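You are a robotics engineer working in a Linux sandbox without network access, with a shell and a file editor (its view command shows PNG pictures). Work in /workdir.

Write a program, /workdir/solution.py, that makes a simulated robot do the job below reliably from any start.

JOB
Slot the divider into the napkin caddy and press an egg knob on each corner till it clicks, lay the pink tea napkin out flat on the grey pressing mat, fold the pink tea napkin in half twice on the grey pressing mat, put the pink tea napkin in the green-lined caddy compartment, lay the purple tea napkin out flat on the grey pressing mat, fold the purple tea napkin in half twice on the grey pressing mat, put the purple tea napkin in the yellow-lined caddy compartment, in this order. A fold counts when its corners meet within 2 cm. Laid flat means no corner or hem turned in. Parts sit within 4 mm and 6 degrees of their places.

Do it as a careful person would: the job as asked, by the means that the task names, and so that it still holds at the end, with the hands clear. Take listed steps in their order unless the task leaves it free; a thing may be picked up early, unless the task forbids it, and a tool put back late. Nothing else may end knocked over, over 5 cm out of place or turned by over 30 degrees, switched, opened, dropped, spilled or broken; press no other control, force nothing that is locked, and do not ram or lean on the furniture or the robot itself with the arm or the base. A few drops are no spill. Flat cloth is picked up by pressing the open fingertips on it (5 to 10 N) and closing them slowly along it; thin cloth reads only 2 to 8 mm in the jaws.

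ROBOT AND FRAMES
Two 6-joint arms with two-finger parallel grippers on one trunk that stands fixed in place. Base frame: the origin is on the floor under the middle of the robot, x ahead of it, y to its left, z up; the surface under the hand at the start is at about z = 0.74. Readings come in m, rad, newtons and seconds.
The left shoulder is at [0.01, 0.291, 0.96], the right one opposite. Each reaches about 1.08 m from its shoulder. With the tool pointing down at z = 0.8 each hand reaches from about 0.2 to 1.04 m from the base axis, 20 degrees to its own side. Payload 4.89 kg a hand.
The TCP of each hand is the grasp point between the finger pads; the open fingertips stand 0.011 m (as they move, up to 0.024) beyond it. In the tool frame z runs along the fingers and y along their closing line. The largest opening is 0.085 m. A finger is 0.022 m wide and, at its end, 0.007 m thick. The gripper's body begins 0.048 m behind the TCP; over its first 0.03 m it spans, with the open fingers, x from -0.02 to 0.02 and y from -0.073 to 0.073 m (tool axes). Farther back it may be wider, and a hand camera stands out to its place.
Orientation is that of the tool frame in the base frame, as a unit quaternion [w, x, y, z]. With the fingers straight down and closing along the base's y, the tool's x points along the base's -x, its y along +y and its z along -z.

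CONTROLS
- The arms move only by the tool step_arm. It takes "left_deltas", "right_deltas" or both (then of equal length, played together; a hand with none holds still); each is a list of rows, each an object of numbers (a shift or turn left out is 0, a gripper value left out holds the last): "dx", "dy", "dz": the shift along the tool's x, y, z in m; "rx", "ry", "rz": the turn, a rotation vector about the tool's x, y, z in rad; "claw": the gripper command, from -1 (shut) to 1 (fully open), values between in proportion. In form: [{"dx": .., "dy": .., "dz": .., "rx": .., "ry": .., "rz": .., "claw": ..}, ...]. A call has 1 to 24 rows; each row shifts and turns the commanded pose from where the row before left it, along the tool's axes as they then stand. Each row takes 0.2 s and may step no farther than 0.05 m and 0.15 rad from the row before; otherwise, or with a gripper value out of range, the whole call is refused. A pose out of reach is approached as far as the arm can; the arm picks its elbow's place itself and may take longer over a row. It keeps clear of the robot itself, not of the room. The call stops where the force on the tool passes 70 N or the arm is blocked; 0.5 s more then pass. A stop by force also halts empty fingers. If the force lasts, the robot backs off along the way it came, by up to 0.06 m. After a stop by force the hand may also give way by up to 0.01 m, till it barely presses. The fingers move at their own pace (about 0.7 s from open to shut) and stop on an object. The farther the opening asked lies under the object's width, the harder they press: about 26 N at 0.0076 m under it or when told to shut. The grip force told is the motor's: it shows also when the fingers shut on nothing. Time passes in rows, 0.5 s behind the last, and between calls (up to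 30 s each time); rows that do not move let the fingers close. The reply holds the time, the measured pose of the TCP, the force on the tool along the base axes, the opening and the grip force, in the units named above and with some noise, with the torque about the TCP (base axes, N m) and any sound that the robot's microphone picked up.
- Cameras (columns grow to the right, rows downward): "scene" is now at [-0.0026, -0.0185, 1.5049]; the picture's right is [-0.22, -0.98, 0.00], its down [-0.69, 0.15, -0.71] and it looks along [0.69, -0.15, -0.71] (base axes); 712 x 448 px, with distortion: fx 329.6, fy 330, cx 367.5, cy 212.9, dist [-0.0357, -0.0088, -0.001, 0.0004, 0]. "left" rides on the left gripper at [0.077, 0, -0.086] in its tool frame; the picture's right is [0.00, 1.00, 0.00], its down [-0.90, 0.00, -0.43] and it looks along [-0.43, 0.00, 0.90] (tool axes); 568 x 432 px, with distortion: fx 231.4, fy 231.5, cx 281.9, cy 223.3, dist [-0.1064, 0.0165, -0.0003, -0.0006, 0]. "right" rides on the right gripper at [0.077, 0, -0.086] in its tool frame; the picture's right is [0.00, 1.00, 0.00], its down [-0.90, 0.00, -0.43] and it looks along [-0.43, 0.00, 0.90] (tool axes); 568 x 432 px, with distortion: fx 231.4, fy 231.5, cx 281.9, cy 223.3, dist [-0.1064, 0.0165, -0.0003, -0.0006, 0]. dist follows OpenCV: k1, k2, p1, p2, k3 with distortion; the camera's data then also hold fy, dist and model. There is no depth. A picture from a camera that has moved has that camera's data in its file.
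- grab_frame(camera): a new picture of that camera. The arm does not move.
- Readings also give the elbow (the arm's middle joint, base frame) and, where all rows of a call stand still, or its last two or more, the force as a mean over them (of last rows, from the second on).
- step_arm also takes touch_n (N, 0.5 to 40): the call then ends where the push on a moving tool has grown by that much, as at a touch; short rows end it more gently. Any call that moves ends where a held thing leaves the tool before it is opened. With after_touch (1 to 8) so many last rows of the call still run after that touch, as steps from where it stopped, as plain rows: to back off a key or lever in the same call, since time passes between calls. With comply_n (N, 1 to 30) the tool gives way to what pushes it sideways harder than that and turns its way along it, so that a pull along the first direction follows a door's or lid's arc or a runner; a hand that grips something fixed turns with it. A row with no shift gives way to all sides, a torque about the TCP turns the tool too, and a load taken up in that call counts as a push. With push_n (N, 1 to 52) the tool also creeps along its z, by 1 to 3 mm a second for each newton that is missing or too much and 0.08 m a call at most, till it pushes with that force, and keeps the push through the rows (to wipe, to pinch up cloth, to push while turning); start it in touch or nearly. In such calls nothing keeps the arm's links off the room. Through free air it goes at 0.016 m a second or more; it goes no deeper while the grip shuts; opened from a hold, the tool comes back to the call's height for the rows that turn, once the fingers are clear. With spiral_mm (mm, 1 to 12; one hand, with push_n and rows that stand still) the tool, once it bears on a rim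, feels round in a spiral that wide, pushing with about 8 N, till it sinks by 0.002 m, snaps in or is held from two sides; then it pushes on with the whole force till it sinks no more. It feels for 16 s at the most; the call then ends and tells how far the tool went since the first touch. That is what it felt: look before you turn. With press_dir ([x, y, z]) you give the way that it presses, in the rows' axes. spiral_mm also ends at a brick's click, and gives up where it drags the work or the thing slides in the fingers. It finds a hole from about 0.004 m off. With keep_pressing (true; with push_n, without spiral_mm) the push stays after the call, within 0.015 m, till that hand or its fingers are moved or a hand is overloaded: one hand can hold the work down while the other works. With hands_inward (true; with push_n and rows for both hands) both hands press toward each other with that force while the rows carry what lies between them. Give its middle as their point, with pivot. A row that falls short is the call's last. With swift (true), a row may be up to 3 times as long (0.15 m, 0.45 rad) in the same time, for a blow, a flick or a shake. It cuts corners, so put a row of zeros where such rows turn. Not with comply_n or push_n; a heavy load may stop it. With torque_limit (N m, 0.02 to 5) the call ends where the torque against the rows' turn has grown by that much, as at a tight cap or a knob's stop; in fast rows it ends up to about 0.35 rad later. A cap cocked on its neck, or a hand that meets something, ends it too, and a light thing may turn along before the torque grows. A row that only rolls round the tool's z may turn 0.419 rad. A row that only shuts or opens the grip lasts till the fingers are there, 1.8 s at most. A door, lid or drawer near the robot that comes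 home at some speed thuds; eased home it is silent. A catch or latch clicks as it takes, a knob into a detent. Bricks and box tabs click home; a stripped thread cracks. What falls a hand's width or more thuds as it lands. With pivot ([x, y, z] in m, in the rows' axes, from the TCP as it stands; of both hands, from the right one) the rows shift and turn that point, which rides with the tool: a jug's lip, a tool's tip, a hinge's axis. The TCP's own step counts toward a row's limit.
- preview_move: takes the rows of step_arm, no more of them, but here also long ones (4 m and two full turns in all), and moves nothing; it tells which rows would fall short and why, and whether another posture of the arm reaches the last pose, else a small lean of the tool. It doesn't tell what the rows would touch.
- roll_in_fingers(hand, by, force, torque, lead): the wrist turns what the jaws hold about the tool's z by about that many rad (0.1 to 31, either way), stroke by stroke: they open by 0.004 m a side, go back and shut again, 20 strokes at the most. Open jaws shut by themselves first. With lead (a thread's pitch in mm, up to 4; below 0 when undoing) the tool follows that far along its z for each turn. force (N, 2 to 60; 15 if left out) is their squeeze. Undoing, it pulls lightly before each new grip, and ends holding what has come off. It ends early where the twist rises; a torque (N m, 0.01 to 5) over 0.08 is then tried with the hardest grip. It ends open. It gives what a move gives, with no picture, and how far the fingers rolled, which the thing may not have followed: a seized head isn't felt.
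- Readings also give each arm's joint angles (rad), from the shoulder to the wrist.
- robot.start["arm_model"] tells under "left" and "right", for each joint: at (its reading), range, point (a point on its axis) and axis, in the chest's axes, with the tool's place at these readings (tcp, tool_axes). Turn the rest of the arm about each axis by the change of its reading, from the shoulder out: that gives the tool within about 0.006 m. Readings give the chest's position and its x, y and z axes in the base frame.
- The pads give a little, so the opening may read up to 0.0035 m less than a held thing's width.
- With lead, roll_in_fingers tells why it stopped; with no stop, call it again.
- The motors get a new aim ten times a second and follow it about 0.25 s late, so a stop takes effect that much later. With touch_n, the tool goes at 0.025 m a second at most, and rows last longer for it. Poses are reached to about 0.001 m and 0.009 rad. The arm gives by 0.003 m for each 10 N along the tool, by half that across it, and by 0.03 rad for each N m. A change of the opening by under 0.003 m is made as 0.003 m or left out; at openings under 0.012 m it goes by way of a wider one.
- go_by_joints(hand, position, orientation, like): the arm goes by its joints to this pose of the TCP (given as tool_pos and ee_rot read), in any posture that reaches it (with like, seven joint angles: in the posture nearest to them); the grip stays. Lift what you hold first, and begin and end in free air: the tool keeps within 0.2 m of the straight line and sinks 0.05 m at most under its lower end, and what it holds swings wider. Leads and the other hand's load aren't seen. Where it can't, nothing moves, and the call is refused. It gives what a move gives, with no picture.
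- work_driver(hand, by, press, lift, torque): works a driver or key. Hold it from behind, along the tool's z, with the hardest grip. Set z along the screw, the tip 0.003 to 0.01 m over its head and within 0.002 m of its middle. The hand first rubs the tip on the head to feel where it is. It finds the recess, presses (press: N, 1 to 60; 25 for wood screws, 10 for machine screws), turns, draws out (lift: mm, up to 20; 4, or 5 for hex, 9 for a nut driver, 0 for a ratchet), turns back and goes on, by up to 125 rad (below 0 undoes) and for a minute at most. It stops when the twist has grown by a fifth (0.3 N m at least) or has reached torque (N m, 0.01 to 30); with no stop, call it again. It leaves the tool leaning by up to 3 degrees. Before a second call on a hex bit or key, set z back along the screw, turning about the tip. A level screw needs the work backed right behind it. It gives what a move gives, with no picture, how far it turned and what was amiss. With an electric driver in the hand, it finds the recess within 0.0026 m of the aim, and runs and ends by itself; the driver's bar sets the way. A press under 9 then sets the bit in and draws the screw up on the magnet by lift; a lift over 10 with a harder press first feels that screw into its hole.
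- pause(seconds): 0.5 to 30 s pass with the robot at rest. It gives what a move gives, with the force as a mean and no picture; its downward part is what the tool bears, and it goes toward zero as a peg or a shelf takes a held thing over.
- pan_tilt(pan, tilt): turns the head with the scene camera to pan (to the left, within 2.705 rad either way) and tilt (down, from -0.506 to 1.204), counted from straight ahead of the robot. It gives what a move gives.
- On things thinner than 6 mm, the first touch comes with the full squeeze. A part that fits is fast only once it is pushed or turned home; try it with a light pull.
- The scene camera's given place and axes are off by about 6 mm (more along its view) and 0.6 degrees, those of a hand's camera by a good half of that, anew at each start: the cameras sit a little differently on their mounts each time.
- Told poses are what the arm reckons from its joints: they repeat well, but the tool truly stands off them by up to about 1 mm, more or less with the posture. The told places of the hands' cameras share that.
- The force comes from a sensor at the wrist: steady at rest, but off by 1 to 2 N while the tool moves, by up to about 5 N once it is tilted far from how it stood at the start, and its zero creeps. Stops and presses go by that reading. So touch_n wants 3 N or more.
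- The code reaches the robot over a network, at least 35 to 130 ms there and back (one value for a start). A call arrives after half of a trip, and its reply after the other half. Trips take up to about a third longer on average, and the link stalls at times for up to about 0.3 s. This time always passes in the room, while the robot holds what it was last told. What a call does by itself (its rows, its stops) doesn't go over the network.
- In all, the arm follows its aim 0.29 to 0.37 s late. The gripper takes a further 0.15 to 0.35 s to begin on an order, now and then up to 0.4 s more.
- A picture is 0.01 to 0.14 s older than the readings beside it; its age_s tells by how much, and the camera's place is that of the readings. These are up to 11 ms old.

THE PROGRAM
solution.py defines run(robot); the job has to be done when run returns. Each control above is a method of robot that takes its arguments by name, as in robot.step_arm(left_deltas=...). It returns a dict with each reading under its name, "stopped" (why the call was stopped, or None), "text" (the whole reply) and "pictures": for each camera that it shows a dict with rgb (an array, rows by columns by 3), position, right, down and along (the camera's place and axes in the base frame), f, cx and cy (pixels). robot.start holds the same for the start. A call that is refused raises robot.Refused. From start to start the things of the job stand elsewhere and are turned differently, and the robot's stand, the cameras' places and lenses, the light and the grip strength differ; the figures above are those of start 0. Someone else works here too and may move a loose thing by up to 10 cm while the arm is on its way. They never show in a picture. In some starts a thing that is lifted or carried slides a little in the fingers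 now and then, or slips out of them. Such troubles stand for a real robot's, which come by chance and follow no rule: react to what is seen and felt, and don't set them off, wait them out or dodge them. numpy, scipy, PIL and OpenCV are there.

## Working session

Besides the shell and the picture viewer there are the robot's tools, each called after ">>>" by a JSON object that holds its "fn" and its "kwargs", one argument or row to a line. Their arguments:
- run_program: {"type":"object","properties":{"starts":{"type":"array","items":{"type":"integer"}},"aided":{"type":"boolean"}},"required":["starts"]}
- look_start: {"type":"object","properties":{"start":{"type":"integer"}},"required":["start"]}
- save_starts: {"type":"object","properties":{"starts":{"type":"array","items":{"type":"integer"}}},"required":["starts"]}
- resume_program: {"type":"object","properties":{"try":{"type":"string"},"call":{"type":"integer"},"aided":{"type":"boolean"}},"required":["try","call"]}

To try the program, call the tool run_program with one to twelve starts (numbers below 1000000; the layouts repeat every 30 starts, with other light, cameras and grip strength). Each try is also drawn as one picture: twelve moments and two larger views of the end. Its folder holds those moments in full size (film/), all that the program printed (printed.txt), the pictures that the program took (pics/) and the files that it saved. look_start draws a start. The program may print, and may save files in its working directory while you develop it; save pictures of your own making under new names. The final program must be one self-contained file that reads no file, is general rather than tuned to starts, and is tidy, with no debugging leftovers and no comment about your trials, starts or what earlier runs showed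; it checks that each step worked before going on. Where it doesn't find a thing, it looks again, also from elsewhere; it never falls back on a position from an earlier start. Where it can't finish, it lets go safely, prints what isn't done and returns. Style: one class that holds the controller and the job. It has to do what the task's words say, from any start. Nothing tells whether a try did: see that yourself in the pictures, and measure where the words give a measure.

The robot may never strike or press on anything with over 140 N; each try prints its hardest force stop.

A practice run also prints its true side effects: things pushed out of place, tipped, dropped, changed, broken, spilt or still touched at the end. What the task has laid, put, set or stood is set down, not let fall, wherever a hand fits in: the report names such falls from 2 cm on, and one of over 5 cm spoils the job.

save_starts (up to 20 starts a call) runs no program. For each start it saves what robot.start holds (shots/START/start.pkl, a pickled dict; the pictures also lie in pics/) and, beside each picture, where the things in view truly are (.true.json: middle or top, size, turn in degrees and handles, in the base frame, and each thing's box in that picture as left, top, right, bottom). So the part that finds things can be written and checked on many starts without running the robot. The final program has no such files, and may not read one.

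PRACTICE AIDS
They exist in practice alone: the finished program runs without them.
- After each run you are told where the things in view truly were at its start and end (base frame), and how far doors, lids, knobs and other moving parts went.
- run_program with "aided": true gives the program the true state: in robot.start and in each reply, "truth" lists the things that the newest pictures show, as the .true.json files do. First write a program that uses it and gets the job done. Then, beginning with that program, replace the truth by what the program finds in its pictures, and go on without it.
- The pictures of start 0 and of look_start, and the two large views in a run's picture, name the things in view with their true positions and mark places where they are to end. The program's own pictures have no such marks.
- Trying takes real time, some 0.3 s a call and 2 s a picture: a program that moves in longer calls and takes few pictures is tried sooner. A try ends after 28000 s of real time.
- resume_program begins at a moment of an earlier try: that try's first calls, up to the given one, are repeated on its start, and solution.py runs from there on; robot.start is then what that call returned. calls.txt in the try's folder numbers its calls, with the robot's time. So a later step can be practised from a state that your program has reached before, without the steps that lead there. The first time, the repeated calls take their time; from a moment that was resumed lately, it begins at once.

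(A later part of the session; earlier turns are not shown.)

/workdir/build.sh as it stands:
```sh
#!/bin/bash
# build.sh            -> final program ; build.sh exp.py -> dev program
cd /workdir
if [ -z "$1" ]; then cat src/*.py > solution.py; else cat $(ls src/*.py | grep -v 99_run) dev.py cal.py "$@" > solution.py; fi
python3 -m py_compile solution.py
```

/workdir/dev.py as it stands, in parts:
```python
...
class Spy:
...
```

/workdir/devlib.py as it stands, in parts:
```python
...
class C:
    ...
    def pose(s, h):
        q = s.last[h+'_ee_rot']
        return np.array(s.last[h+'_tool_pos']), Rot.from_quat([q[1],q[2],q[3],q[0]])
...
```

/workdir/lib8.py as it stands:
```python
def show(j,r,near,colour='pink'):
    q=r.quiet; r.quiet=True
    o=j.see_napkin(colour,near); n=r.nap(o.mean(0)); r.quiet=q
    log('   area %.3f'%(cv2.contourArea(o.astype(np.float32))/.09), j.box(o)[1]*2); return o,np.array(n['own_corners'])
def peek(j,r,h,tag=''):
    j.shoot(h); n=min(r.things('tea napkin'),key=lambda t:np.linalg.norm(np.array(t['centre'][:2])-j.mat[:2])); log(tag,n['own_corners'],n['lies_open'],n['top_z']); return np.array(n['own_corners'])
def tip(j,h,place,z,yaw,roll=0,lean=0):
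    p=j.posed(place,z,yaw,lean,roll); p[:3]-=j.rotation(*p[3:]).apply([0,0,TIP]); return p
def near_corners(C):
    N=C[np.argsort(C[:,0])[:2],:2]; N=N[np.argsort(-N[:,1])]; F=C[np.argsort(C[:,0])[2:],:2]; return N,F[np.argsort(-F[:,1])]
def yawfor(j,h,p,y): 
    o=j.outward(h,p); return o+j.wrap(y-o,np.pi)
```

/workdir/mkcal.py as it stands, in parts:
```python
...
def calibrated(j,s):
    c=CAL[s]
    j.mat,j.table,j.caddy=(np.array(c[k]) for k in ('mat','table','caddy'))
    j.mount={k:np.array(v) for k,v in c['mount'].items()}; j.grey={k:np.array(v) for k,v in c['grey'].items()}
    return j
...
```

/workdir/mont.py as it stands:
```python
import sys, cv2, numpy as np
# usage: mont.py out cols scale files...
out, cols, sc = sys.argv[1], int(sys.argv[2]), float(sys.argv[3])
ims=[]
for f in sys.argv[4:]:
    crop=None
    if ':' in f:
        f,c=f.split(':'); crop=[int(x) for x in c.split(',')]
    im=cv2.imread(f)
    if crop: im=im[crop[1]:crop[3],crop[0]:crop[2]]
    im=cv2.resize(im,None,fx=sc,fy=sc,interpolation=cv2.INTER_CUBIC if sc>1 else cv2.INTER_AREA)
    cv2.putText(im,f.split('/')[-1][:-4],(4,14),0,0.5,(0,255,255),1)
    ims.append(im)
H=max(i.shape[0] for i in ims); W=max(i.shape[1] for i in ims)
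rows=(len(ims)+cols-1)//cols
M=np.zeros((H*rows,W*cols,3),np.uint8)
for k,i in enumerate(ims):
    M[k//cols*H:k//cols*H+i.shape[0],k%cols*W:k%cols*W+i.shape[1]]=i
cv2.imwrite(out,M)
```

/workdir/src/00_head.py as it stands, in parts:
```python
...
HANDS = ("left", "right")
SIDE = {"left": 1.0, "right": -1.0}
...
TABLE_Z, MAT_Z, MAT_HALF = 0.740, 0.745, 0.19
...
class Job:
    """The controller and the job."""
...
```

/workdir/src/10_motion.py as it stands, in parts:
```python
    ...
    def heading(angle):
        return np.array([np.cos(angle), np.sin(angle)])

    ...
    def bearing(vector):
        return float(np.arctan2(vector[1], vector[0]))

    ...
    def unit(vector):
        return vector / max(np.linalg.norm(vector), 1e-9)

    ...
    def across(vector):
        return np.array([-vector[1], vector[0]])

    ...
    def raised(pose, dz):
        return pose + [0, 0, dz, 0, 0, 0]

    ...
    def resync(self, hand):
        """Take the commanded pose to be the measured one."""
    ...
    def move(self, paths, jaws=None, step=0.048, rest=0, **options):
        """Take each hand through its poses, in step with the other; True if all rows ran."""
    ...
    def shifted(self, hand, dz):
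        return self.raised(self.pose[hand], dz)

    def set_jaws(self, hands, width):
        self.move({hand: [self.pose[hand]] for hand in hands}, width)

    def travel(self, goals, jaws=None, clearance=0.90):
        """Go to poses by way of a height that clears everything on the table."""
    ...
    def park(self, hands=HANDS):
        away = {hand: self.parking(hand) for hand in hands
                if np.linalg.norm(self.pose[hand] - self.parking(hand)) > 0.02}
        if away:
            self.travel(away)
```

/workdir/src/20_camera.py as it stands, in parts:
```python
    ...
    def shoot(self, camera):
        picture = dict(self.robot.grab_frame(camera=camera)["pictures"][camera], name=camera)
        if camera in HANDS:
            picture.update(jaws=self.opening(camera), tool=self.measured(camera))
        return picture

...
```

```bash
cd /workdir && cut -c1-180 runs/023_start7/log.txt | grep -v "n1[0-9] \|n2[0-9] \|n[5-9] " | head -48;  python3 mont.py tmp/m.png 3 0.8 $(ls runs/023_start7/pics/*.png | sort -V | tail -11 | head -6)
```

```text
  . t=310.3/10 n3 l 0.7885 0.0640 0.7716 f-0.1-0.2+3.0 o7.3 g0  
  . t=311.6/15 n3 l 0.7883 0.0636 0.7709 f-0.4+0.1+3.6 o7.3 g0 {'push_n': 4} 
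  . t=313.6/21 n3 l 0.7888 0.0638 0.7679 f-0.6+0.0+1.4 o50.0 g0 {'push_n': 4} 
  . t=314.7/24 n2 l 0.7887 0.0637 0.8180 f+0.0-0.4+0.1 o50.0 g0  
unpinch [[0.779, -0.198, 0.755], [0.538, -0.2, 0.751], [0.533, 0.096, 0.747], [0.81, 0.073, 0.759]] 0.88 0.77
  . t=320.2/33 n2 l 0.7496 0.0297 0.7712 f-0.2-0.5+0.5 o0.0 g23  
  . t=324.9/44 n2 l 0.8287 0.1093 0.8217 f+0.1-0.4+0.1 o0.0 g23  
  . t=326.6/46 n1 l 0.8286 0.1093 0.8219 f+0.3-0.3-0.3 o85.1 g0  
comb [[0.779, -0.198, 0.755], [0.538, -0.2, 0.751], [0.533, 0.096, 0.747], [0.81, 0.075, 0.759]] 0.88 0.77
  . t=336.5/58 n2 r 0.7296 -0.1399 0.7713 f-1.0-0.5+1.0 o0.0 g24  
  . t=337.6/62 n2 r 0.7296 -0.1398 0.7712 f-0.9-0.5+1.4 o0.0 g23  
  . t=342.6/78 n2 r 0.8300 -0.2141 0.8217 f-0.6-1.0-0.6 o0.0 g24  
  . t=344.2/80 n1 r 0.8300 -0.2140 0.8215 f-0.4-0.7-0.5 o85.1 g0  
comb [[0.83, -0.229, 0.773], [0.6, -0.261, 0.751], [0.566, 0.029, 0.746], [0.842, 0.045, 0.761]] 0.93 0.773
   TRUE nap [0.726, -0.105, 0.747] [[0.83, -0.229, 0.773], [0.6, -0.261, 0.751], [0.566, 0.029, 0.746], [0.842, 0.045, 0.761]] 0.93 0.773
   area 0.918 [0.2972 0.2924]
  . t=354.8/92 n2 r 0.7398 -0.1197 0.7710 f-0.2-0.4+1.0 o0.0 g23  
  . t=359.3/111 n2 r 0.8398 -0.1195 0.8209 f+0.3-0.2-0.3 o0.0 g23  
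  . t=364.1/117 n2 r 0.7299 -0.1497 0.7712 f+0.2-0.5+0.2 o0.0 g23  
  . t=367.9/131 n2 r 0.7303 -0.2249 0.8221 f-0.2+0.6+0.1 o0.0 g24  
   TRUE nap [0.787, -0.11, 0.749] [[0.892, -0.227, 0.763], [0.666, -0.242, 0.751], [0.625, -0.02, 0.746], [0.847, 0.045, 0.76]] 0.74 0.783
   area 0.729 [0.29   0.2721]
  . t=377.8/143 n2 r 0.5471 -0.1830 0.7719 f-0.2+0.3+0.2 o33.9 g0  
  . t=379.1/144 n3 r 0.5473 -0.1831 0.7693 f-0.5-1.1+6.9 o33.9 g1 {'push_n': 6} 
down [[0.892, -0.227, 0.763], [0.666, -0.242, 0.751], [0.625, -0.02, 0.746], [0.847, 0.045, 0.76]] 0.74 0.783
  . t=380.4/146 n3 r 0.5491 -0.1829 0.7695 f-4.8-0.6+6.9 o28.0 g2 {'push_n': 6} 
  . t=381.8/149 n3 r 0.5540 -0.1835 0.7700 f-1.3+0.2+6.0 o20.3 g1 {'push_n': 6} 
  . t=383.1/151 n3 r 0.5566 -0.1829 0.7700 f-3.8-0.5+7.3 o14.0 g2 {'push_n': 6} 
  . t=384.5/153 n3 r 0.5640 -0.1828 0.7693 f+1.1-0.1+1.4 o0.0 g24 {'push_n': 6} 
  . t=385.6/154 n2 r 0.5636 -0.1827 0.7993 f-0.5+0.1-0.8 o0.0 g24  
up [[0.892, -0.227, 0.763], [0.666, -0.242, 0.751], [0.625, -0.02, 0.746], [0.847, 0.045, 0.76]] 0.74 0.783
```

View /workdir/tmp/m.png

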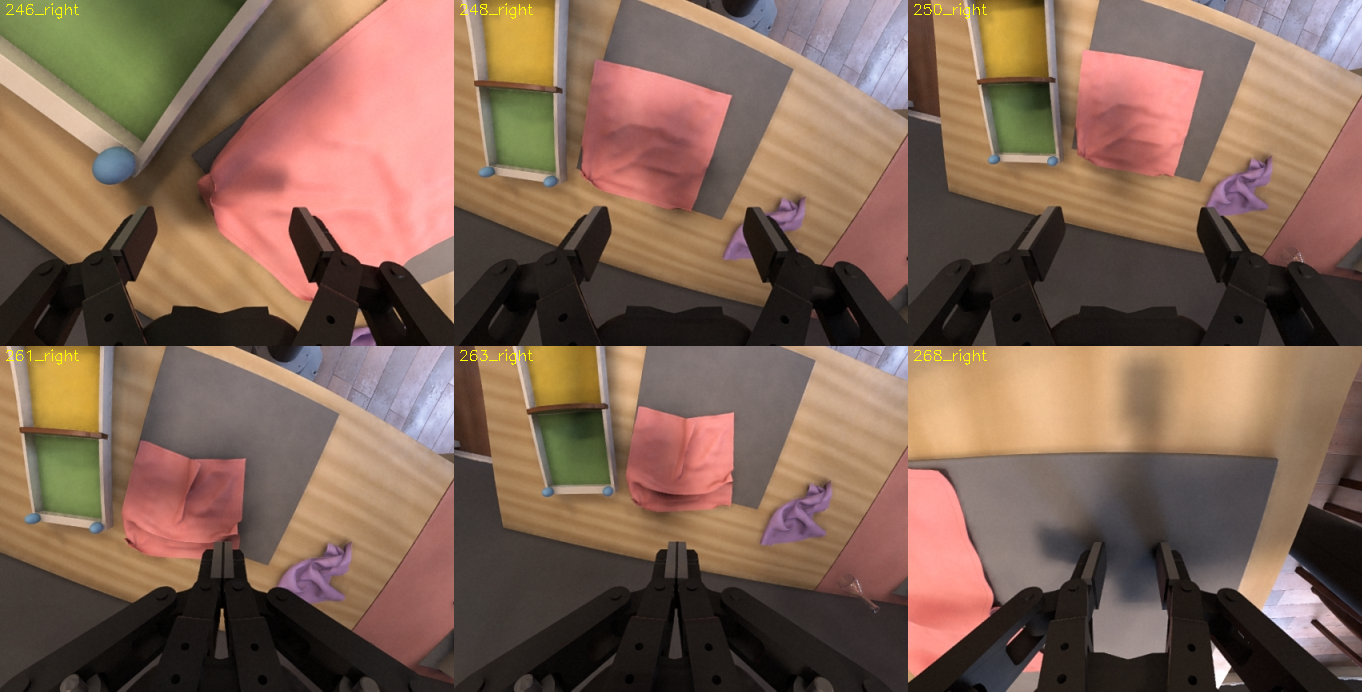

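```bash
cd /workdir && F=$(ls runs/023_start7/pics/*_left.png | sort -V | tail -2); python3 mont.py tmp/m.png 3 2 runs/021_start7/pics/216_left.png:160,130,410,300 $(for f in $F; do echo $f:160,130,410,300; done)
```

```text
(no output)
```

View /workdir/tmp/m.png

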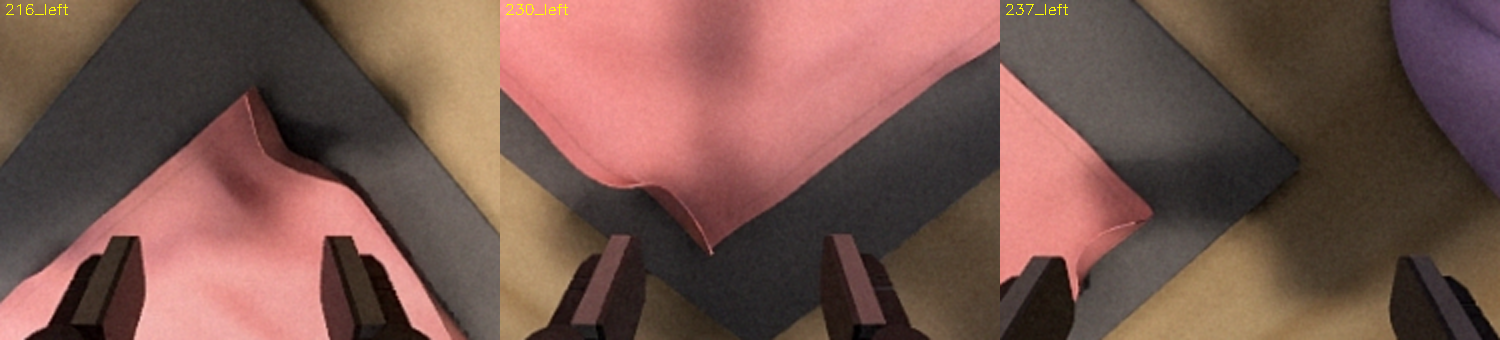

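```bash
cd /workdir && cat >> lib8.py <<'E'
def plough(j,r,h,pt,nb,yaw,w,gap,rolls,f=6,steps=(0.75,0.5,0.0),shots=False):
    n=j.heading(nb); sg=np.sign(j.across(j.heading(yaw))@n)
    def at(width,roll): return tip(j,h,pt-(w-gap-width/2)*n,MAT_Z,yaw,-sg*roll)
    j.travel({h:j.raised(at(w,rolls[0]),0.03)},w,0.80); j.move({h:[j.raised(at(w,rolls[0]),0.001)]},step=0.015)
    j.move({h:[j.pose[h]]},rest=2,push_n=f)
    for s,roll in zip(steps,rolls[1:]):
        q=at(w*s,roll); q[2]=j.pose[h][2]; j.move({h:[q]},w*s,rest=2 if s else 3,push_n=f)
        if shots: j.shoot(h)
    return sg
E
cat > e9.py <<'E'
def pat(j,r,h,p,yaw,f):
    j.travel({h:tip(j,h,p,0.78,yaw)},0.0,0.80); j.move({h:[tip(j,h,p,0.747,yaw)]},step=0.015); j.move({h:[j.pose[h]]},rest=5,push_n=f); j.move({h:[j.shifted(h,0.05)]}); j.set_jaws([h],0.06)
def run(robot):
    r=Spy(robot); j=calibrated(Job(r),7); m=j.mat
    j.park(['right'])
    pat(j,r,'left',(.803,.072),-np.pi/2,6); peek(j,r,'left','pat')
    h='left'; pt=np.array([.531,.072]); sg=plough(j,r,h,pt,np.pi,-np.pi/2,0.034,0.007,[.04]*4,shots=True)
    j.move({h:[j.shifted(h,0.03)]},step=0.015); peek(j,r,h,'up')
    j.move({h:[j.shifted(h,-0.027)]},step=0.015); j.set_jaws([h],0.06); j.move({h:[j.shifted(h,0.03)]}); peek(j,r,h,'released')
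    j.park(['left'])
    h='right'; pt=np.array([.538,-.183]); sg=plough(j,r,h,pt,np.pi,np.pi/2,0.024,0.006,[.05]*3,steps=(0.55,0))
    j.move({h:[j.shifted(h,0.03)]},step=0.015); peek(j,r,h,'up')
    j.move({h:[j.shifted(h,-0.027)]},step=0.015); j.set_jaws([h],0.06); j.move({h:[j.shifted(h,0.03)]}); peek(j,r,h,'released')
E
./build.sh lib8.py e9.py
```

```text
(no output)
```

>>> {"fn": "resume_program", "kwargs": {
  "try": "021_start7",
  "call": 182,
  "aided": true
}}

```text
start 7: the program ran to its end; ended at 348 s after 34 calls; force stops 0; side effects: none; picture: runs/024_start7/film.png
truly, at the start (base frame, m): napkin caddy middle [0.704, -0.407, 0.76], turned 103.0 degrees; caddy divider middle [0.697, -0.124, 0.771], turned -79.0 degrees; egg knob middle [0.781, -0.016, 0.76], turned -84.0 degrees; egg knob middle [0.523, 0.014, 0.76], turned 85.0 degrees; egg knob middle [0.519, -0.042, 0.76], turned 164.0 degrees; egg knob middle [0.612, -0.158, 0.76], turned -159.0 degrees; tea napkin middle [0.534, 0.286, 0.762], its own corners [[0.551, 0.381, 0.741], [0.557, 0.276, 0.74], [0.502, 0.181, 0.741], [0.556, 0.292, 0.795]], 18% lying open; grey pressing mat top [0.653, -0.058, 0.745], turned -90.0 degrees; green-lined caddy compartment top [0.798, -0.385, 0.748], turned 103.0 degrees; tea napkin middle [0.823, 0.264, 0.755], its own corners [[0.704, 0.305, 0.751], [0.734, 0.247, 0.747], [0.946, 0.23, 0.741], [0.855, 0.38, 0.744]], 30% lying open; yellow-lined caddy compartment top [0.611, -0.429, 0.748], turned 103.0 degrees
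truly, at the end (base frame, m): napkin caddy middle [0.705, -0.407, 0.76], turned 103.0 degrees; caddy divider middle [0.705, -0.408, 0.778], turned -77.0 degrees; egg knob middle [0.533, -0.534, 0.788], turned -138.0 degrees; egg knob middle [0.915, -0.444, 0.788], turned 43.0 degrees; egg knob middle [0.495, -0.37, 0.788], turned 170.0 degrees; tea napkin middle [0.675, -0.055, 0.749], its own corners [[0.77, -0.198, 0.762], [0.557, -0.195, 0.746], [0.541, 0.091, 0.746], [0.799, 0.086, 0.757]], 85% lying open; grey pressing mat top [0.653, -0.058, 0.745], turned -90.0 degrees; tea napkin middle [0.823, 0.264, 0.755], its own corners [[0.704, 0.305, 0.751], [0.734, 0.247, 0.747], [0.946, 0.23, 0.741], [0.855, 0.38, 0.744]], 30% lying open; yellow-lined caddy compartment top [0.611, -0.429, 0.748], turned 103.0 degrees
```

```bash
cd /workdir && cat > last.sh <<'E'
#!/bin/bash
# last.sh N cols scale crop : montage of the last N pictures of the newest run
R=$(ls -d runs/* | tail -1); python3 mont.py tmp/m.png $2 $3 $(for f in $(ls $R/pics/*.png | sort -V | tail -$1); do echo $f${4:+:$4}; done)
E
chmod +x last.sh; R=$(ls -d runs/* | tail -1); grep "push_n\|^[a-z]" $R/log.txt | cut -c1-150; ./last.sh 8 4 1.9 180,140,390,300
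```

```text
  . t=312.6/13 n6 l 0.8032 0.0727 0.7706 f-1.5+0.3+6.2 o0.0 g22 {'push_n': 6} 
pat [[0.778, -0.198, 0.756], [0.539, -0.201, 0.751], [0.53, 0.094, 0.747], [0.803, 0.082, 0.756]] 0.88 0.77
  . t=320.6/23 n3 l 0.5406 0.0719 0.7687 f-0.8+0.0+6.3 o34.3 g0 {'push_n': 6} 
  . t=322.0/26 n3 l 0.5448 0.0714 0.7694 f+0.7+0.4+5.2 o25.5 g1 {'push_n': 6} 
  . t=323.3/29 n3 l 0.5493 0.0715 0.7699 f-1.1+0.1+7.1 o15.7 g0 {'push_n': 6} 
  . t=324.9/33 n4 l 0.5569 0.0718 0.7719 f-3.4+2.5+11.1 o2.1 g30 {'push_n': 6} 
up [[0.772, -0.198, 0.761], [0.534, -0.19, 0.752], [0.557, 0.09, 0.778], [0.799, 0.086, 0.757]] 0.83 0.786
released [[0.771, -0.198, 0.761], [0.534, -0.191, 0.751], [0.556, 0.096, 0.746], [0.799, 0.086, 0.757]] 0.84 0.77
  . t=340.3/57 n3 r 0.5434 -0.1837 0.7703 f-0.9-1.4+5.6 o24.5 g0 {'push_n': 6} 
  . t=341.6/60 n3 r 0.5489 -0.1830 0.7706 f-1.3-0.1+4.6 o11.5 g1 {'push_n': 6} 
  . t=343.1/64 n4 r 0.5549 -0.1834 0.7706 f-0.9-0.9+1.0 o1.8 g30 {'push_n': 6} 
up [[0.77, -0.197, 0.762], [0.556, -0.191, 0.774], [0.548, 0.094, 0.746], [0.799, 0.086, 0.757]] 0.83 0.785
released [[0.77, -0.198, 0.762], [0.557, -0.195, 0.746], [0.541, 0.091, 0.746], [0.799, 0.086, 0.757]] 0.85 0.77
```

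View /workdir/tmp/m.png

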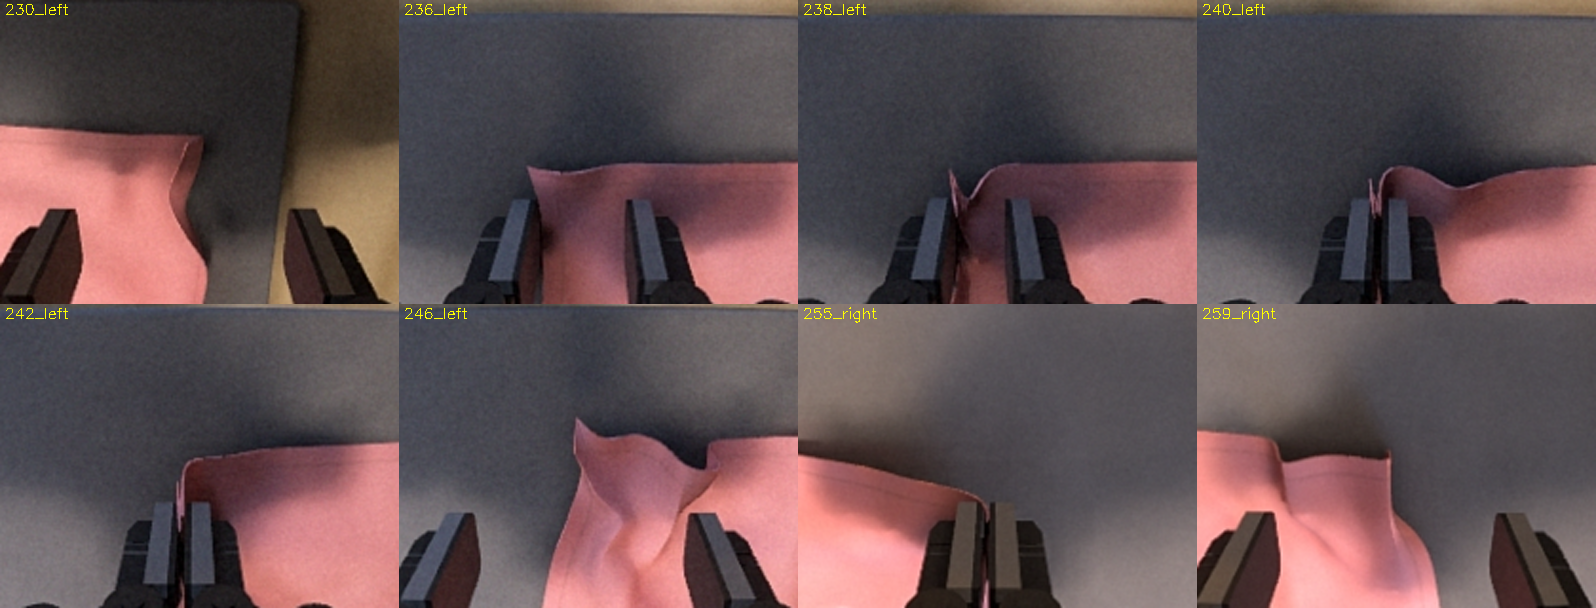

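```bash
cd /workdir && cat >> lib8.py <<'E'
def pin(j,r,h,p,f=6):
    y=-SIDE[h]*np.pi/2
    j.travel({h:tip(j,h,p,0.78,y)},0.0,0.80); j.move({h:[tip(j,h,p,0.747,y)]},step=0.015); j.move({h:[j.pose[h]]},rest=2,push_n=f,keep_pressing=True)
def wipe(j,r,h,a,b,f=2.0,step=0.008):
    a,b=np.array(a),np.array(b); y=yawfor(j,h,a,j.bearing(b-a)+np.pi/2)
    j.travel({h:tip(j,h,a,0.77,y)},0.0,0.79); j.move({h:[tip(j,h,a,0.7465,y)]},step=0.015); j.move({h:[j.pose[h]]},rest=1,push_n=f)
    q=tip(j,h,b,0.7465,y); q[2]=j.pose[h][2]; j.move({h:[q]},step=step,push_n=f); j.move({h:[j.shifted(h,0.05)]})
E
cat > e9.py <<'E'
def run(robot):
    r=Spy(robot); j=calibrated(Job(r),7); m=j.mat
    pin(j,r,'right',(.60,-.13))
    wipe(j,r,'left',(.76,.062),(.828,.075)); j.set_jaws(['left'],0.06); peek(j,r,'left','wipe')
    wipe(j,r,'left',(.76,.04),(.828,.05)); j.set_jaws(['left'],0.06); peek(j,r,'left','wipe')
    j.resync('right'); j.move({'right':[j.shifted('right',0.05)]}); pin(j,r,'left',(.62,.04))
    wipe(j,r,'right',(.73,-.14),(.825,-.15)); j.set_jaws(['right'],0.06); peek(j,r,'right','wipe')
    wipe(j,r,'right',(.73,-.14),(.82,-.215)); j.set_jaws(['right'],0.06); peek(j,r,'right','wipe')
    wipe(j,r,'right',(.74,-.14),(.76,-.225)); j.set_jaws(['right'],0.06); peek(j,r,'right','wipe')
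    j.resync('left'); j.move({'left':[j.shifted('left',0.05)]}); j.set_jaws(HANDS,0.085); show(j,r,m[:2])
E
./build.sh lib8.py e9.py
```

```text
(no output)
```

>>> {"fn": "resume_program", "kwargs": {
  "try": "021_start7",
  "call": 182,
  "aided": true
}}

```text
start 7: the program ran to its end; ended at 381 s after 49 calls; force stops 0; side effects: none; picture: runs/025_start7/film.png
truly, at the start (base frame, m): napkin caddy middle [0.704, -0.407, 0.76], turned 103.0 degrees; caddy divider middle [0.697, -0.124, 0.771], turned -79.0 degrees; egg knob middle [0.781, -0.016, 0.76], turned -84.0 degrees; egg knob middle [0.523, 0.014, 0.76], turned 85.0 degrees; egg knob middle [0.519, -0.042, 0.76], turned 164.0 degrees; egg knob middle [0.612, -0.158, 0.76], turned -159.0 degrees; tea napkin middle [0.534, 0.286, 0.762], its own corners [[0.551, 0.381, 0.741], [0.557, 0.276, 0.74], [0.502, 0.181, 0.741], [0.556, 0.292, 0.795]], 18% lying open; grey pressing mat top [0.653, -0.058, 0.745], turned -90.0 degrees; green-lined caddy compartment top [0.798, -0.385, 0.748], turned 103.0 degrees; tea napkin middle [0.823, 0.264, 0.755], its own corners [[0.704, 0.305, 0.751], [0.734, 0.247, 0.747], [0.946, 0.23, 0.741], [0.855, 0.38, 0.744]], 30% lying open; yellow-lined caddy compartment top [0.611, -0.429, 0.748], turned 103.0 degrees
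truly, at the end (base frame, m): napkin caddy middle [0.705, -0.407, 0.76], turned 103.0 degrees; caddy divider middle [0.705, -0.408, 0.778], turned -77.0 degrees; egg knob middle [0.915, -0.444, 0.788], turned 43.0 degrees; egg knob middle [0.876, -0.281, 0.788], turned 142.0 degrees; egg knob middle [0.495, -0.37, 0.788], turned 170.0 degrees; tea napkin middle [0.74, -0.074, 0.752], its own corners [[0.839, -0.217, 0.759], [0.663, -0.205, 0.752], [0.599, 0.072, 0.763], [0.854, 0.05, 0.757]], 65% lying open; grey pressing mat top [0.653, -0.058, 0.745], turned -90.0 degrees; green-lined caddy compartment top [0.798, -0.385, 0.748], turned 103.0 degrees; tea napkin middle [0.823, 0.264, 0.755], its own corners [[0.704, 0.305, 0.751], [0.734, 0.247, 0.747], [0.946, 0.23, 0.741], [0.855, 0.38, 0.744]], 30% lying open; yellow-lined caddy compartment top [0.611, -0.429, 0.748], turned 103.0 degrees
```

```bash
cd /workdir && R=$(ls -d runs/* | tail -1); grep "push_n\|^[a-z]\|TRUE\|area" $R/log.txt | cut -c1-150; ./last.sh 7 4 1.2 120,40,450,300
```

```text
  . t=307.5/9 n3 r 0.6006 -0.1297 0.7702 f-2.5-2.1+10.6 o0.0 g24 {'push_n': 6, 'keep_pressing': True} 
  . t=314.5/30 n2 l 0.7596 0.0621 0.7702 f+0.2-0.2+2.6 o0.0 g22 {'push_n': 2.0} 
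  . t=317.0/38 n9 l 0.8277 0.0755 0.7703 f-2.2-1.4+2.7 o0.0 g22 {'push_n': 2.0} 
wipe [[0.769, -0.197, 0.76], [0.536, -0.19, 0.751], [0.575, 0.098, 0.746], [0.84, 0.074, 0.759]] 0.85 0.768
  . t=324.6/60 n2 l 0.7601 0.0402 0.7702 f+0.4-0.2+1.5 o0.0 g24 {'push_n': 2.0} 
  . t=327.1/68 n9 l 0.8277 0.0504 0.7702 f-2.2-0.8+2.5 o0.0 g23 {'push_n': 2.0} 
wipe [[0.763, -0.2, 0.751], [0.533, -0.186, 0.751], [0.597, 0.098, 0.746], [0.866, 0.048, 0.752]] 0.84 0.771
  . t=336.5/86 n3 l 0.6202 0.0400 0.7699 f-0.4+0.2+4.6 o0.0 g24 {'push_n': 6, 'keep_pressing': True} 
  . t=340.5/97 n2 r 0.7292 -0.1411 0.7704 f-0.4-0.4+3.4 o0.0 g24 {'push_n': 2.0} 
  . t=343.6/111 n12 r 0.8247 -0.1503 0.7709 f-2.5+0.4+3.4 o0.0 g24 {'push_n': 2.0} 
wipe [[0.832, -0.198, 0.765], [0.617, -0.193, 0.751], [0.593, 0.094, 0.748], [0.865, 0.049, 0.752]] 0.76 0.768
  . t=351.5/133 n2 r 0.7294 -0.1405 0.7705 f-0.4-0.5+2.4 o0.0 g21 {'push_n': 2.0} 
  . t=355.2/145 n15 r 0.8194 -0.2157 0.7708 f-0.1-0.4+0.0 o0.0 g22 {'push_n': 2.0} 
wipe [[0.848, -0.203, 0.763], [0.634, -0.198, 0.751], [0.593, 0.091, 0.754], [0.865, 0.049, 0.752]] 0.74 0.769
  . t=363.5/166 n2 r 0.7397 -0.1403 0.7705 f+0.0+0.3+2.7 o0.0 g23 {'push_n': 2.0} 
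  . t=366.4/176 n11 r 0.7582 -0.2233 0.7709 f-4.0+6.1+1.2 o0.0 g22 {'push_n': 2.0} 
wipe [[0.839, -0.217, 0.759], [0.663, -0.205, 0.752], [0.6, 0.074, 0.761], [0.854, 0.05, 0.757]] 0.65 0.779
   TRUE nap [0.74, -0.074, 0.752] [[0.839, -0.217, 0.759], [0.663, -0.205, 0.752], [0.599, 0.072, 0.763], [0.854, 0.05, 0.757]] 0.65 0.779
   area 0.660 [0.2855 0.2742]
```

View /workdir/tmp/m.png

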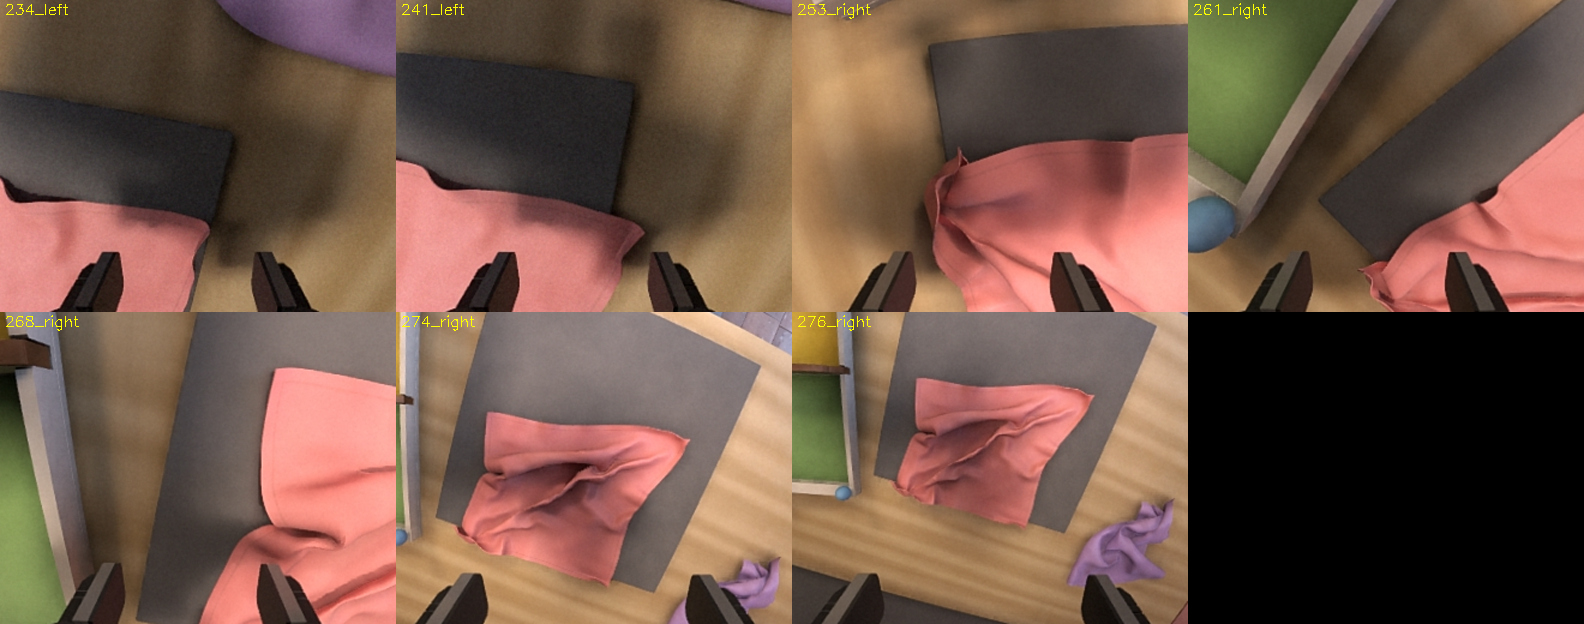

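```bash
cd /workdir
cat >> lib8.py <<'E'
def pinch2(j,r,spots,w=0.024,f=6):
    """spots: hand -> (place, yaw[, lean])"""
    P={h:tip(j,h,s[0],MAT_Z,s[1],0,s[2] if len(s)>2 else 0) for h,s in spots.items()}
    j.travel({h:j.raised(p,0.03) for h,p in P.items()},w,0.82); j.move({h:[j.raised(p,0.001)] for h,p in P.items()},step=0.015)
    st={h:[j.pose[h]] for h in P}; j.move(st,rest=2,push_n=f); j.move(st,[w*0.55,0,0],rest=2,push_n=f)
    j.move({h:[j.raised(p,0.012)] for h,p in P.items()},step=0.01)
def go(j,L,step=0.03,rest=1): j.move({h:[p[h] for p in L] for h in L[0]},step=step,rest=rest)
def pair(j,c,z,line,w,Y):
    return {h:tip(j,h,np.array(c[:2])+SIDE[h]*w/2*j.heading(line),z,line-np.pi/2+Y[h]) for h in HANDS}
def taut(j,c,z,line,w,Y,most):
    while True:
        go(j,[pair(j,c,z,line,w,Y)],rest=3); t=(np.array(j.reading['right_ft_force'])-j.reading['left_ft_force'])[:2]@j.heading(line)/2
        if t>0.8 or w>=most: return w
        w+=0.004
E
cat > e10.py <<'E'
def run(robot):
    r=Spy(robot); j=calibrated(Job(r),7); m=j.mat
    N=np.array([[.528,.093],[.538,-.204]]); u=j.unit(N[0]-N[1]); line=j.bearing(u); inw=-j.across(u)
    Y={'left':-np.pi/2,'right':np.pi/2}
    S={'left':(N[0]-0.016*u+0.02*inw,line-np.pi/2+Y['left']),'right':(N[1]+0.016*u+0.02*inw,line-np.pi/2+Y['right'])}
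    pinch2(j,r,S); w=np.linalg.norm(S['left'][0]-S['right'][0]); peek(j,r,'left','pinched')
    L=np.pi/2
    go(j,[pair(j,m[:2]+[-0.05,0],0.87,L,w,Y),pair(j,m[:2]+[0.05,0],1.04,L,w,Y),pair(j,m[:2]+[0.16,0],1.045,L,w,Y)],0.04)
    w=taut(j,m[:2]+[0.16,0],1.045,L,w,Y,w+0.012); j.shoot('scene')
    go(j,[pair(j,m[:2]+[-0.06,0],0.80,L,w,Y),pair(j,m[:2]+[-0.125,0],0.765,L,w,Y),pair(j,m[:2]+[-0.12,0],0.746,L,w,Y)],0.025)
    j.move({h:[j.pose[h]] for h in HANDS},rest=2,push_n=5); peek(j,r,'left','down')
    for wd,dx in ((0.014,-0.007),(0.024,-0.005),(0.030,-0.003)):
        j.move({h:[j.pose[h]+[dx,0,0,0,0,0]] for h in HANDS},wd,rest=3,push_n=5)
    peek(j,r,'left','opened')
    j.move({h:[j.shifted(h,0.04)] for h in HANDS},step=0.02); j.set_jaws(HANDS,0.06); peek(j,r,'left','free'); peek(j,r,'right','free')
    o,C=show(j,r,m[:2]); N,F=near_corners(C); M=(N+F)/2; u=j.unit(M[0]-M[1]); line=j.bearing(u)
    S={'left':(M[0]-0.016*u,line-np.pi/2+Y['left']),'right':(M[1]+0.016*u,line-np.pi/2+Y['right'])}
    pinch2(j,r,S); w=np.linalg.norm(S['left'][0]-S['right'][0]); c=M.mean(0)
    go(j,[pair(j,c,0.93,line,w,Y)],0.03); w=taut(j,c,0.93,line,w,Y,w+0.012); j.shoot('scene'); peek(j,r,'left','hung')
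    go(j,[pair(j,m[:2]+[-0.13,0],0.92,L,w,Y),pair(j,m[:2]+[0.03,0],0.775,L,w,Y),pair(j,m[:2]+[0.065,0],0.752,L,w,Y)],0.025)
    j.set_jaws(HANDS,0.05); j.move({h:[j.shifted(h,0.04)] for h in HANDS},step=0.02); peek(j,r,'left','free'); peek(j,r,'right','free')
    o,C=show(j,r,m[:2])
E
./build.sh lib8.py e10.py
```

```text
(no output)
```

>>> {"fn": "resume_program", "kwargs": {
  "try": "021_start7",
  "call": 182,
  "aided": true
}}

```text
start 7: the program ran to its end; ended at 395 s after 49 calls; force stops 0; side effects: none; picture: runs/026_start7/film.png
truly, at the start (base frame, m): napkin caddy middle [0.704, -0.407, 0.76], turned 103.0 degrees; caddy divider middle [0.697, -0.124, 0.771], turned -79.0 degrees; egg knob middle [0.781, -0.016, 0.76], turned -84.0 degrees; egg knob middle [0.523, 0.014, 0.76], turned 85.0 degrees; egg knob middle [0.519, -0.042, 0.76], turned 164.0 degrees; egg knob middle [0.612, -0.158, 0.76], turned -159.0 degrees; tea napkin middle [0.534, 0.286, 0.762], its own corners [[0.551, 0.381, 0.741], [0.557, 0.276, 0.74], [0.502, 0.181, 0.741], [0.556, 0.292, 0.795]], 18% lying open; grey pressing mat top [0.653, -0.058, 0.745], turned -90.0 degrees; green-lined caddy compartment top [0.798, -0.385, 0.748], turned 103.0 degrees; tea napkin middle [0.823, 0.264, 0.755], its own corners [[0.704, 0.305, 0.751], [0.734, 0.247, 0.747], [0.946, 0.23, 0.741], [0.855, 0.38, 0.744]], 30% lying open; yellow-lined caddy compartment top [0.611, -0.429, 0.748], turned 103.0 degrees
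truly, at the end (base frame, m): napkin caddy middle [0.705, -0.407, 0.76], turned 103.0 degrees; caddy divider middle [0.705, -0.408, 0.778], turned -77.0 degrees; egg knob middle [0.915, -0.444, 0.788], turned 43.0 degrees; egg knob middle [0.876, -0.281, 0.788], turned 142.0 degrees; egg knob middle [0.495, -0.37, 0.788], turned 170.0 degrees; tea napkin middle [0.668, -0.084, 0.755], its own corners [[0.59, -0.167, 0.778], [0.608, -0.121, 0.751], [0.603, 0.05, 0.746], [0.64, -0.048, 0.746]], 33% lying open; grey pressing mat top [0.653, -0.058, 0.745], turned -90.0 degrees; green-lined caddy compartment top [0.798, -0.385, 0.748], turned 103.0 degrees; tea napkin middle [0.823, 0.264, 0.755], its own corners [[0.704, 0.305, 0.751], [0.734, 0.247, 0.747], [0.946, 0.23, 0.741], [0.855, 0.38, 0.744]], 30% lying open; yellow-lined caddy compartment top [0.611, -0.429, 0.748], turned 103.0 degrees
```

```bash
cd /workdir && R=$(ls -d runs/* | tail -1); grep "push_n\|^[a-z]\|TRUE\|area\|n4 \|reach" $R/log.txt | cut -c1-170; ./last.sh 12 4 1.2 120,20,450,300
```

```text
  . t=307.3/6 n3 l 0.5489 0.0775 0.7702 f-1.1+0.4+7.5 o24.5 g0 r 0.5582 -0.1876 0.7705 f-0.8-0.8+5.1 o23.4 g0 {'push_n': 6} 
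  . t=314.0/26 n3 l 0.5495 0.0772 0.7705 f+1.3-2.0+4.9 o7.3 g10 r 0.5578 -0.1871 0.7705 f-0.2-0.7+5.1 o0.0 g24 {'push_n': 6} 
pinched [[0.761, -0.2, 0.759], [0.528, -0.193, 0.751], [0.547, 0.097, 0.748], [0.806, 0.081, 0.759]] 0.88 0.77
  . t=320.6/51 n4 l 0.8126 0.0754 1.0700 f+0.3-0.2-0.2 o1.0 g30 r 0.8141 -0.1893 1.0669 f-0.3-0.3-0.3 o0.0 g24  
  . t=322.0/55 n4 l 0.8130 0.0776 1.0698 f+0.4-0.4+0.1 o1.0 g30 r 0.8139 -0.1914 1.0669 f+0.1-0.1-0.2 o0.0 g24  
  . t=323.5/58 n4 l 0.8131 0.0796 1.0699 f+0.1-0.7+0.2 o1.0 g30 r 0.8138 -0.1932 1.0670 f-0.3-0.2+0.3 o0.0 g24  
  . t=325.0/62 n4 l 0.8132 0.0813 1.0694 f+0.3-0.8+0.1 o1.0 g30 r 0.8145 -0.1956 1.0670 f+0.1-0.1+0.2 o0.0 g24  
  . t=330.8/86 n3 l 0.5328 0.0812 0.7767 f-1.6+1.1+6.7 o1.8 g30 r 0.5332 -0.1964 0.7694 f-3.4-0.8+5.2 o0.0 g24 {'push_n': 5} 
down [[0.731, -0.094, 0.776], [0.796, 0.143, 0.743], [0.53, 0.1, 0.747], [0.784, 0.155, 0.762]] 0.42 0.796
  . t=332.4/91 n4 l 0.5259 0.0809 0.7733 f+0.3-0.4+0.8 o14.3 g0 r 0.5281 -0.1963 0.7697 f+1.4-1.3+5.6 o14.0 g0 {'push_n': 5} 
  . t=333.9/97 n4 l 0.5216 0.0805 0.7705 f-0.2+0.5+5.7 o24.5 g0 r 0.5222 -0.1963 0.7692 f+2.2-1.6+5.5 o24.1 g0 {'push_n': 5} 
  . t=335.4/102 n4 l 0.5184 0.0804 0.7702 f+0.5+0.3+7.0 o30.4 g0 r 0.5190 -0.1964 0.7689 f+0.3-1.1+3.2 o30.1 g0 {'push_n': 5} 
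opened [[0.731, -0.094, 0.776], [0.796, 0.142, 0.743], [0.529, 0.094, 0.746], [0.785, 0.155, 0.761]] 0.42 0.795
free [[0.731, -0.094, 0.776], [0.796, 0.142, 0.743], [0.528, 0.095, 0.746], [0.785, 0.155, 0.761]] 0.42 0.795
free [[0.731, -0.094, 0.776], [0.796, 0.142, 0.743], [0.528, 0.095, 0.746], [0.785, 0.155, 0.761]] 0.42 0.795
   TRUE nap [0.711, 0.048, 0.755] [[0.731, -0.094, 0.776], [0.796, 0.142, 0.743], [0.528, 0.095, 0.746], [0.785, 0.155, 0.761]] 0.42 0.795
   area 0.420 [0.2877 0.2473]
  . t=362.5/149 n3 l 0.6680 0.1134 0.7707 f-1.2+0.2+6.8 o24.5 g0 r 0.7552 0.0342 0.7720 f-0.6-0.7+6.8 o23.4 g0 {'push_n': 6} 
  . t=369.1/188 n3 l 0.6683 0.1138 0.7709 f+1.3+0.1+5.3 o1.8 g30 r 0.7551 0.0335 0.7732 f-1.9-1.3+5.7 o4.9 g7 {'push_n': 6} 
  . t=374.5/217 n4 l 0.6686 0.1140 0.9521 f+0.3-0.4-0.3 o1.8 g29 r 0.7543 0.0338 0.9549 f+0.1+0.0-0.6 o2.4 g30  
  . t=375.9/223 n4 l 0.6669 0.1154 0.9523 f+0.4-0.4+0.1 o1.8 g30 r 0.7559 0.0328 0.9543 f-0.6-0.3-0.5 o2.4 g30  
  . t=377.4/229 n4 l 0.6661 0.1165 0.9522 f+0.6-0.6-0.2 o1.8 g30 r 0.7576 0.0312 0.9546 f-0.4+0.1-0.4 o2.4 g30  
  . t=378.9/234 n4 l 0.6639 0.1175 0.9521 f+0.7-0.6+0.2 o1.8 g30 r 0.7581 0.0300 0.9543 f-0.9+0.8+0.0 o2.4 g30  
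hung [[0.742, -0.055, 0.839], [0.763, 0.046, 0.813], [0.657, 0.172, 0.805], [0.728, 0.102, 0.836]] 0.18 0.944
free [[0.59, -0.167, 0.778], [0.608, -0.121, 0.751], [0.603, 0.05, 0.746], [0.64, -0.048, 0.746]] 0.33 0.788
free [[0.59, -0.167, 0.778], [0.608, -0.121, 0.751], [0.603, 0.05, 0.746], [0.64, -0.048, 0.746]] 0.33 0.788
   TRUE nap [0.668, -0.084, 0.755] [[0.59, -0.167, 0.778], [0.608, -0.121, 0.751], [0.603, 0.05, 0.746], [0.64, -0.048, 0.746]] 0.33 0.788
   area 0.336 [0.2649 0.1443]
```

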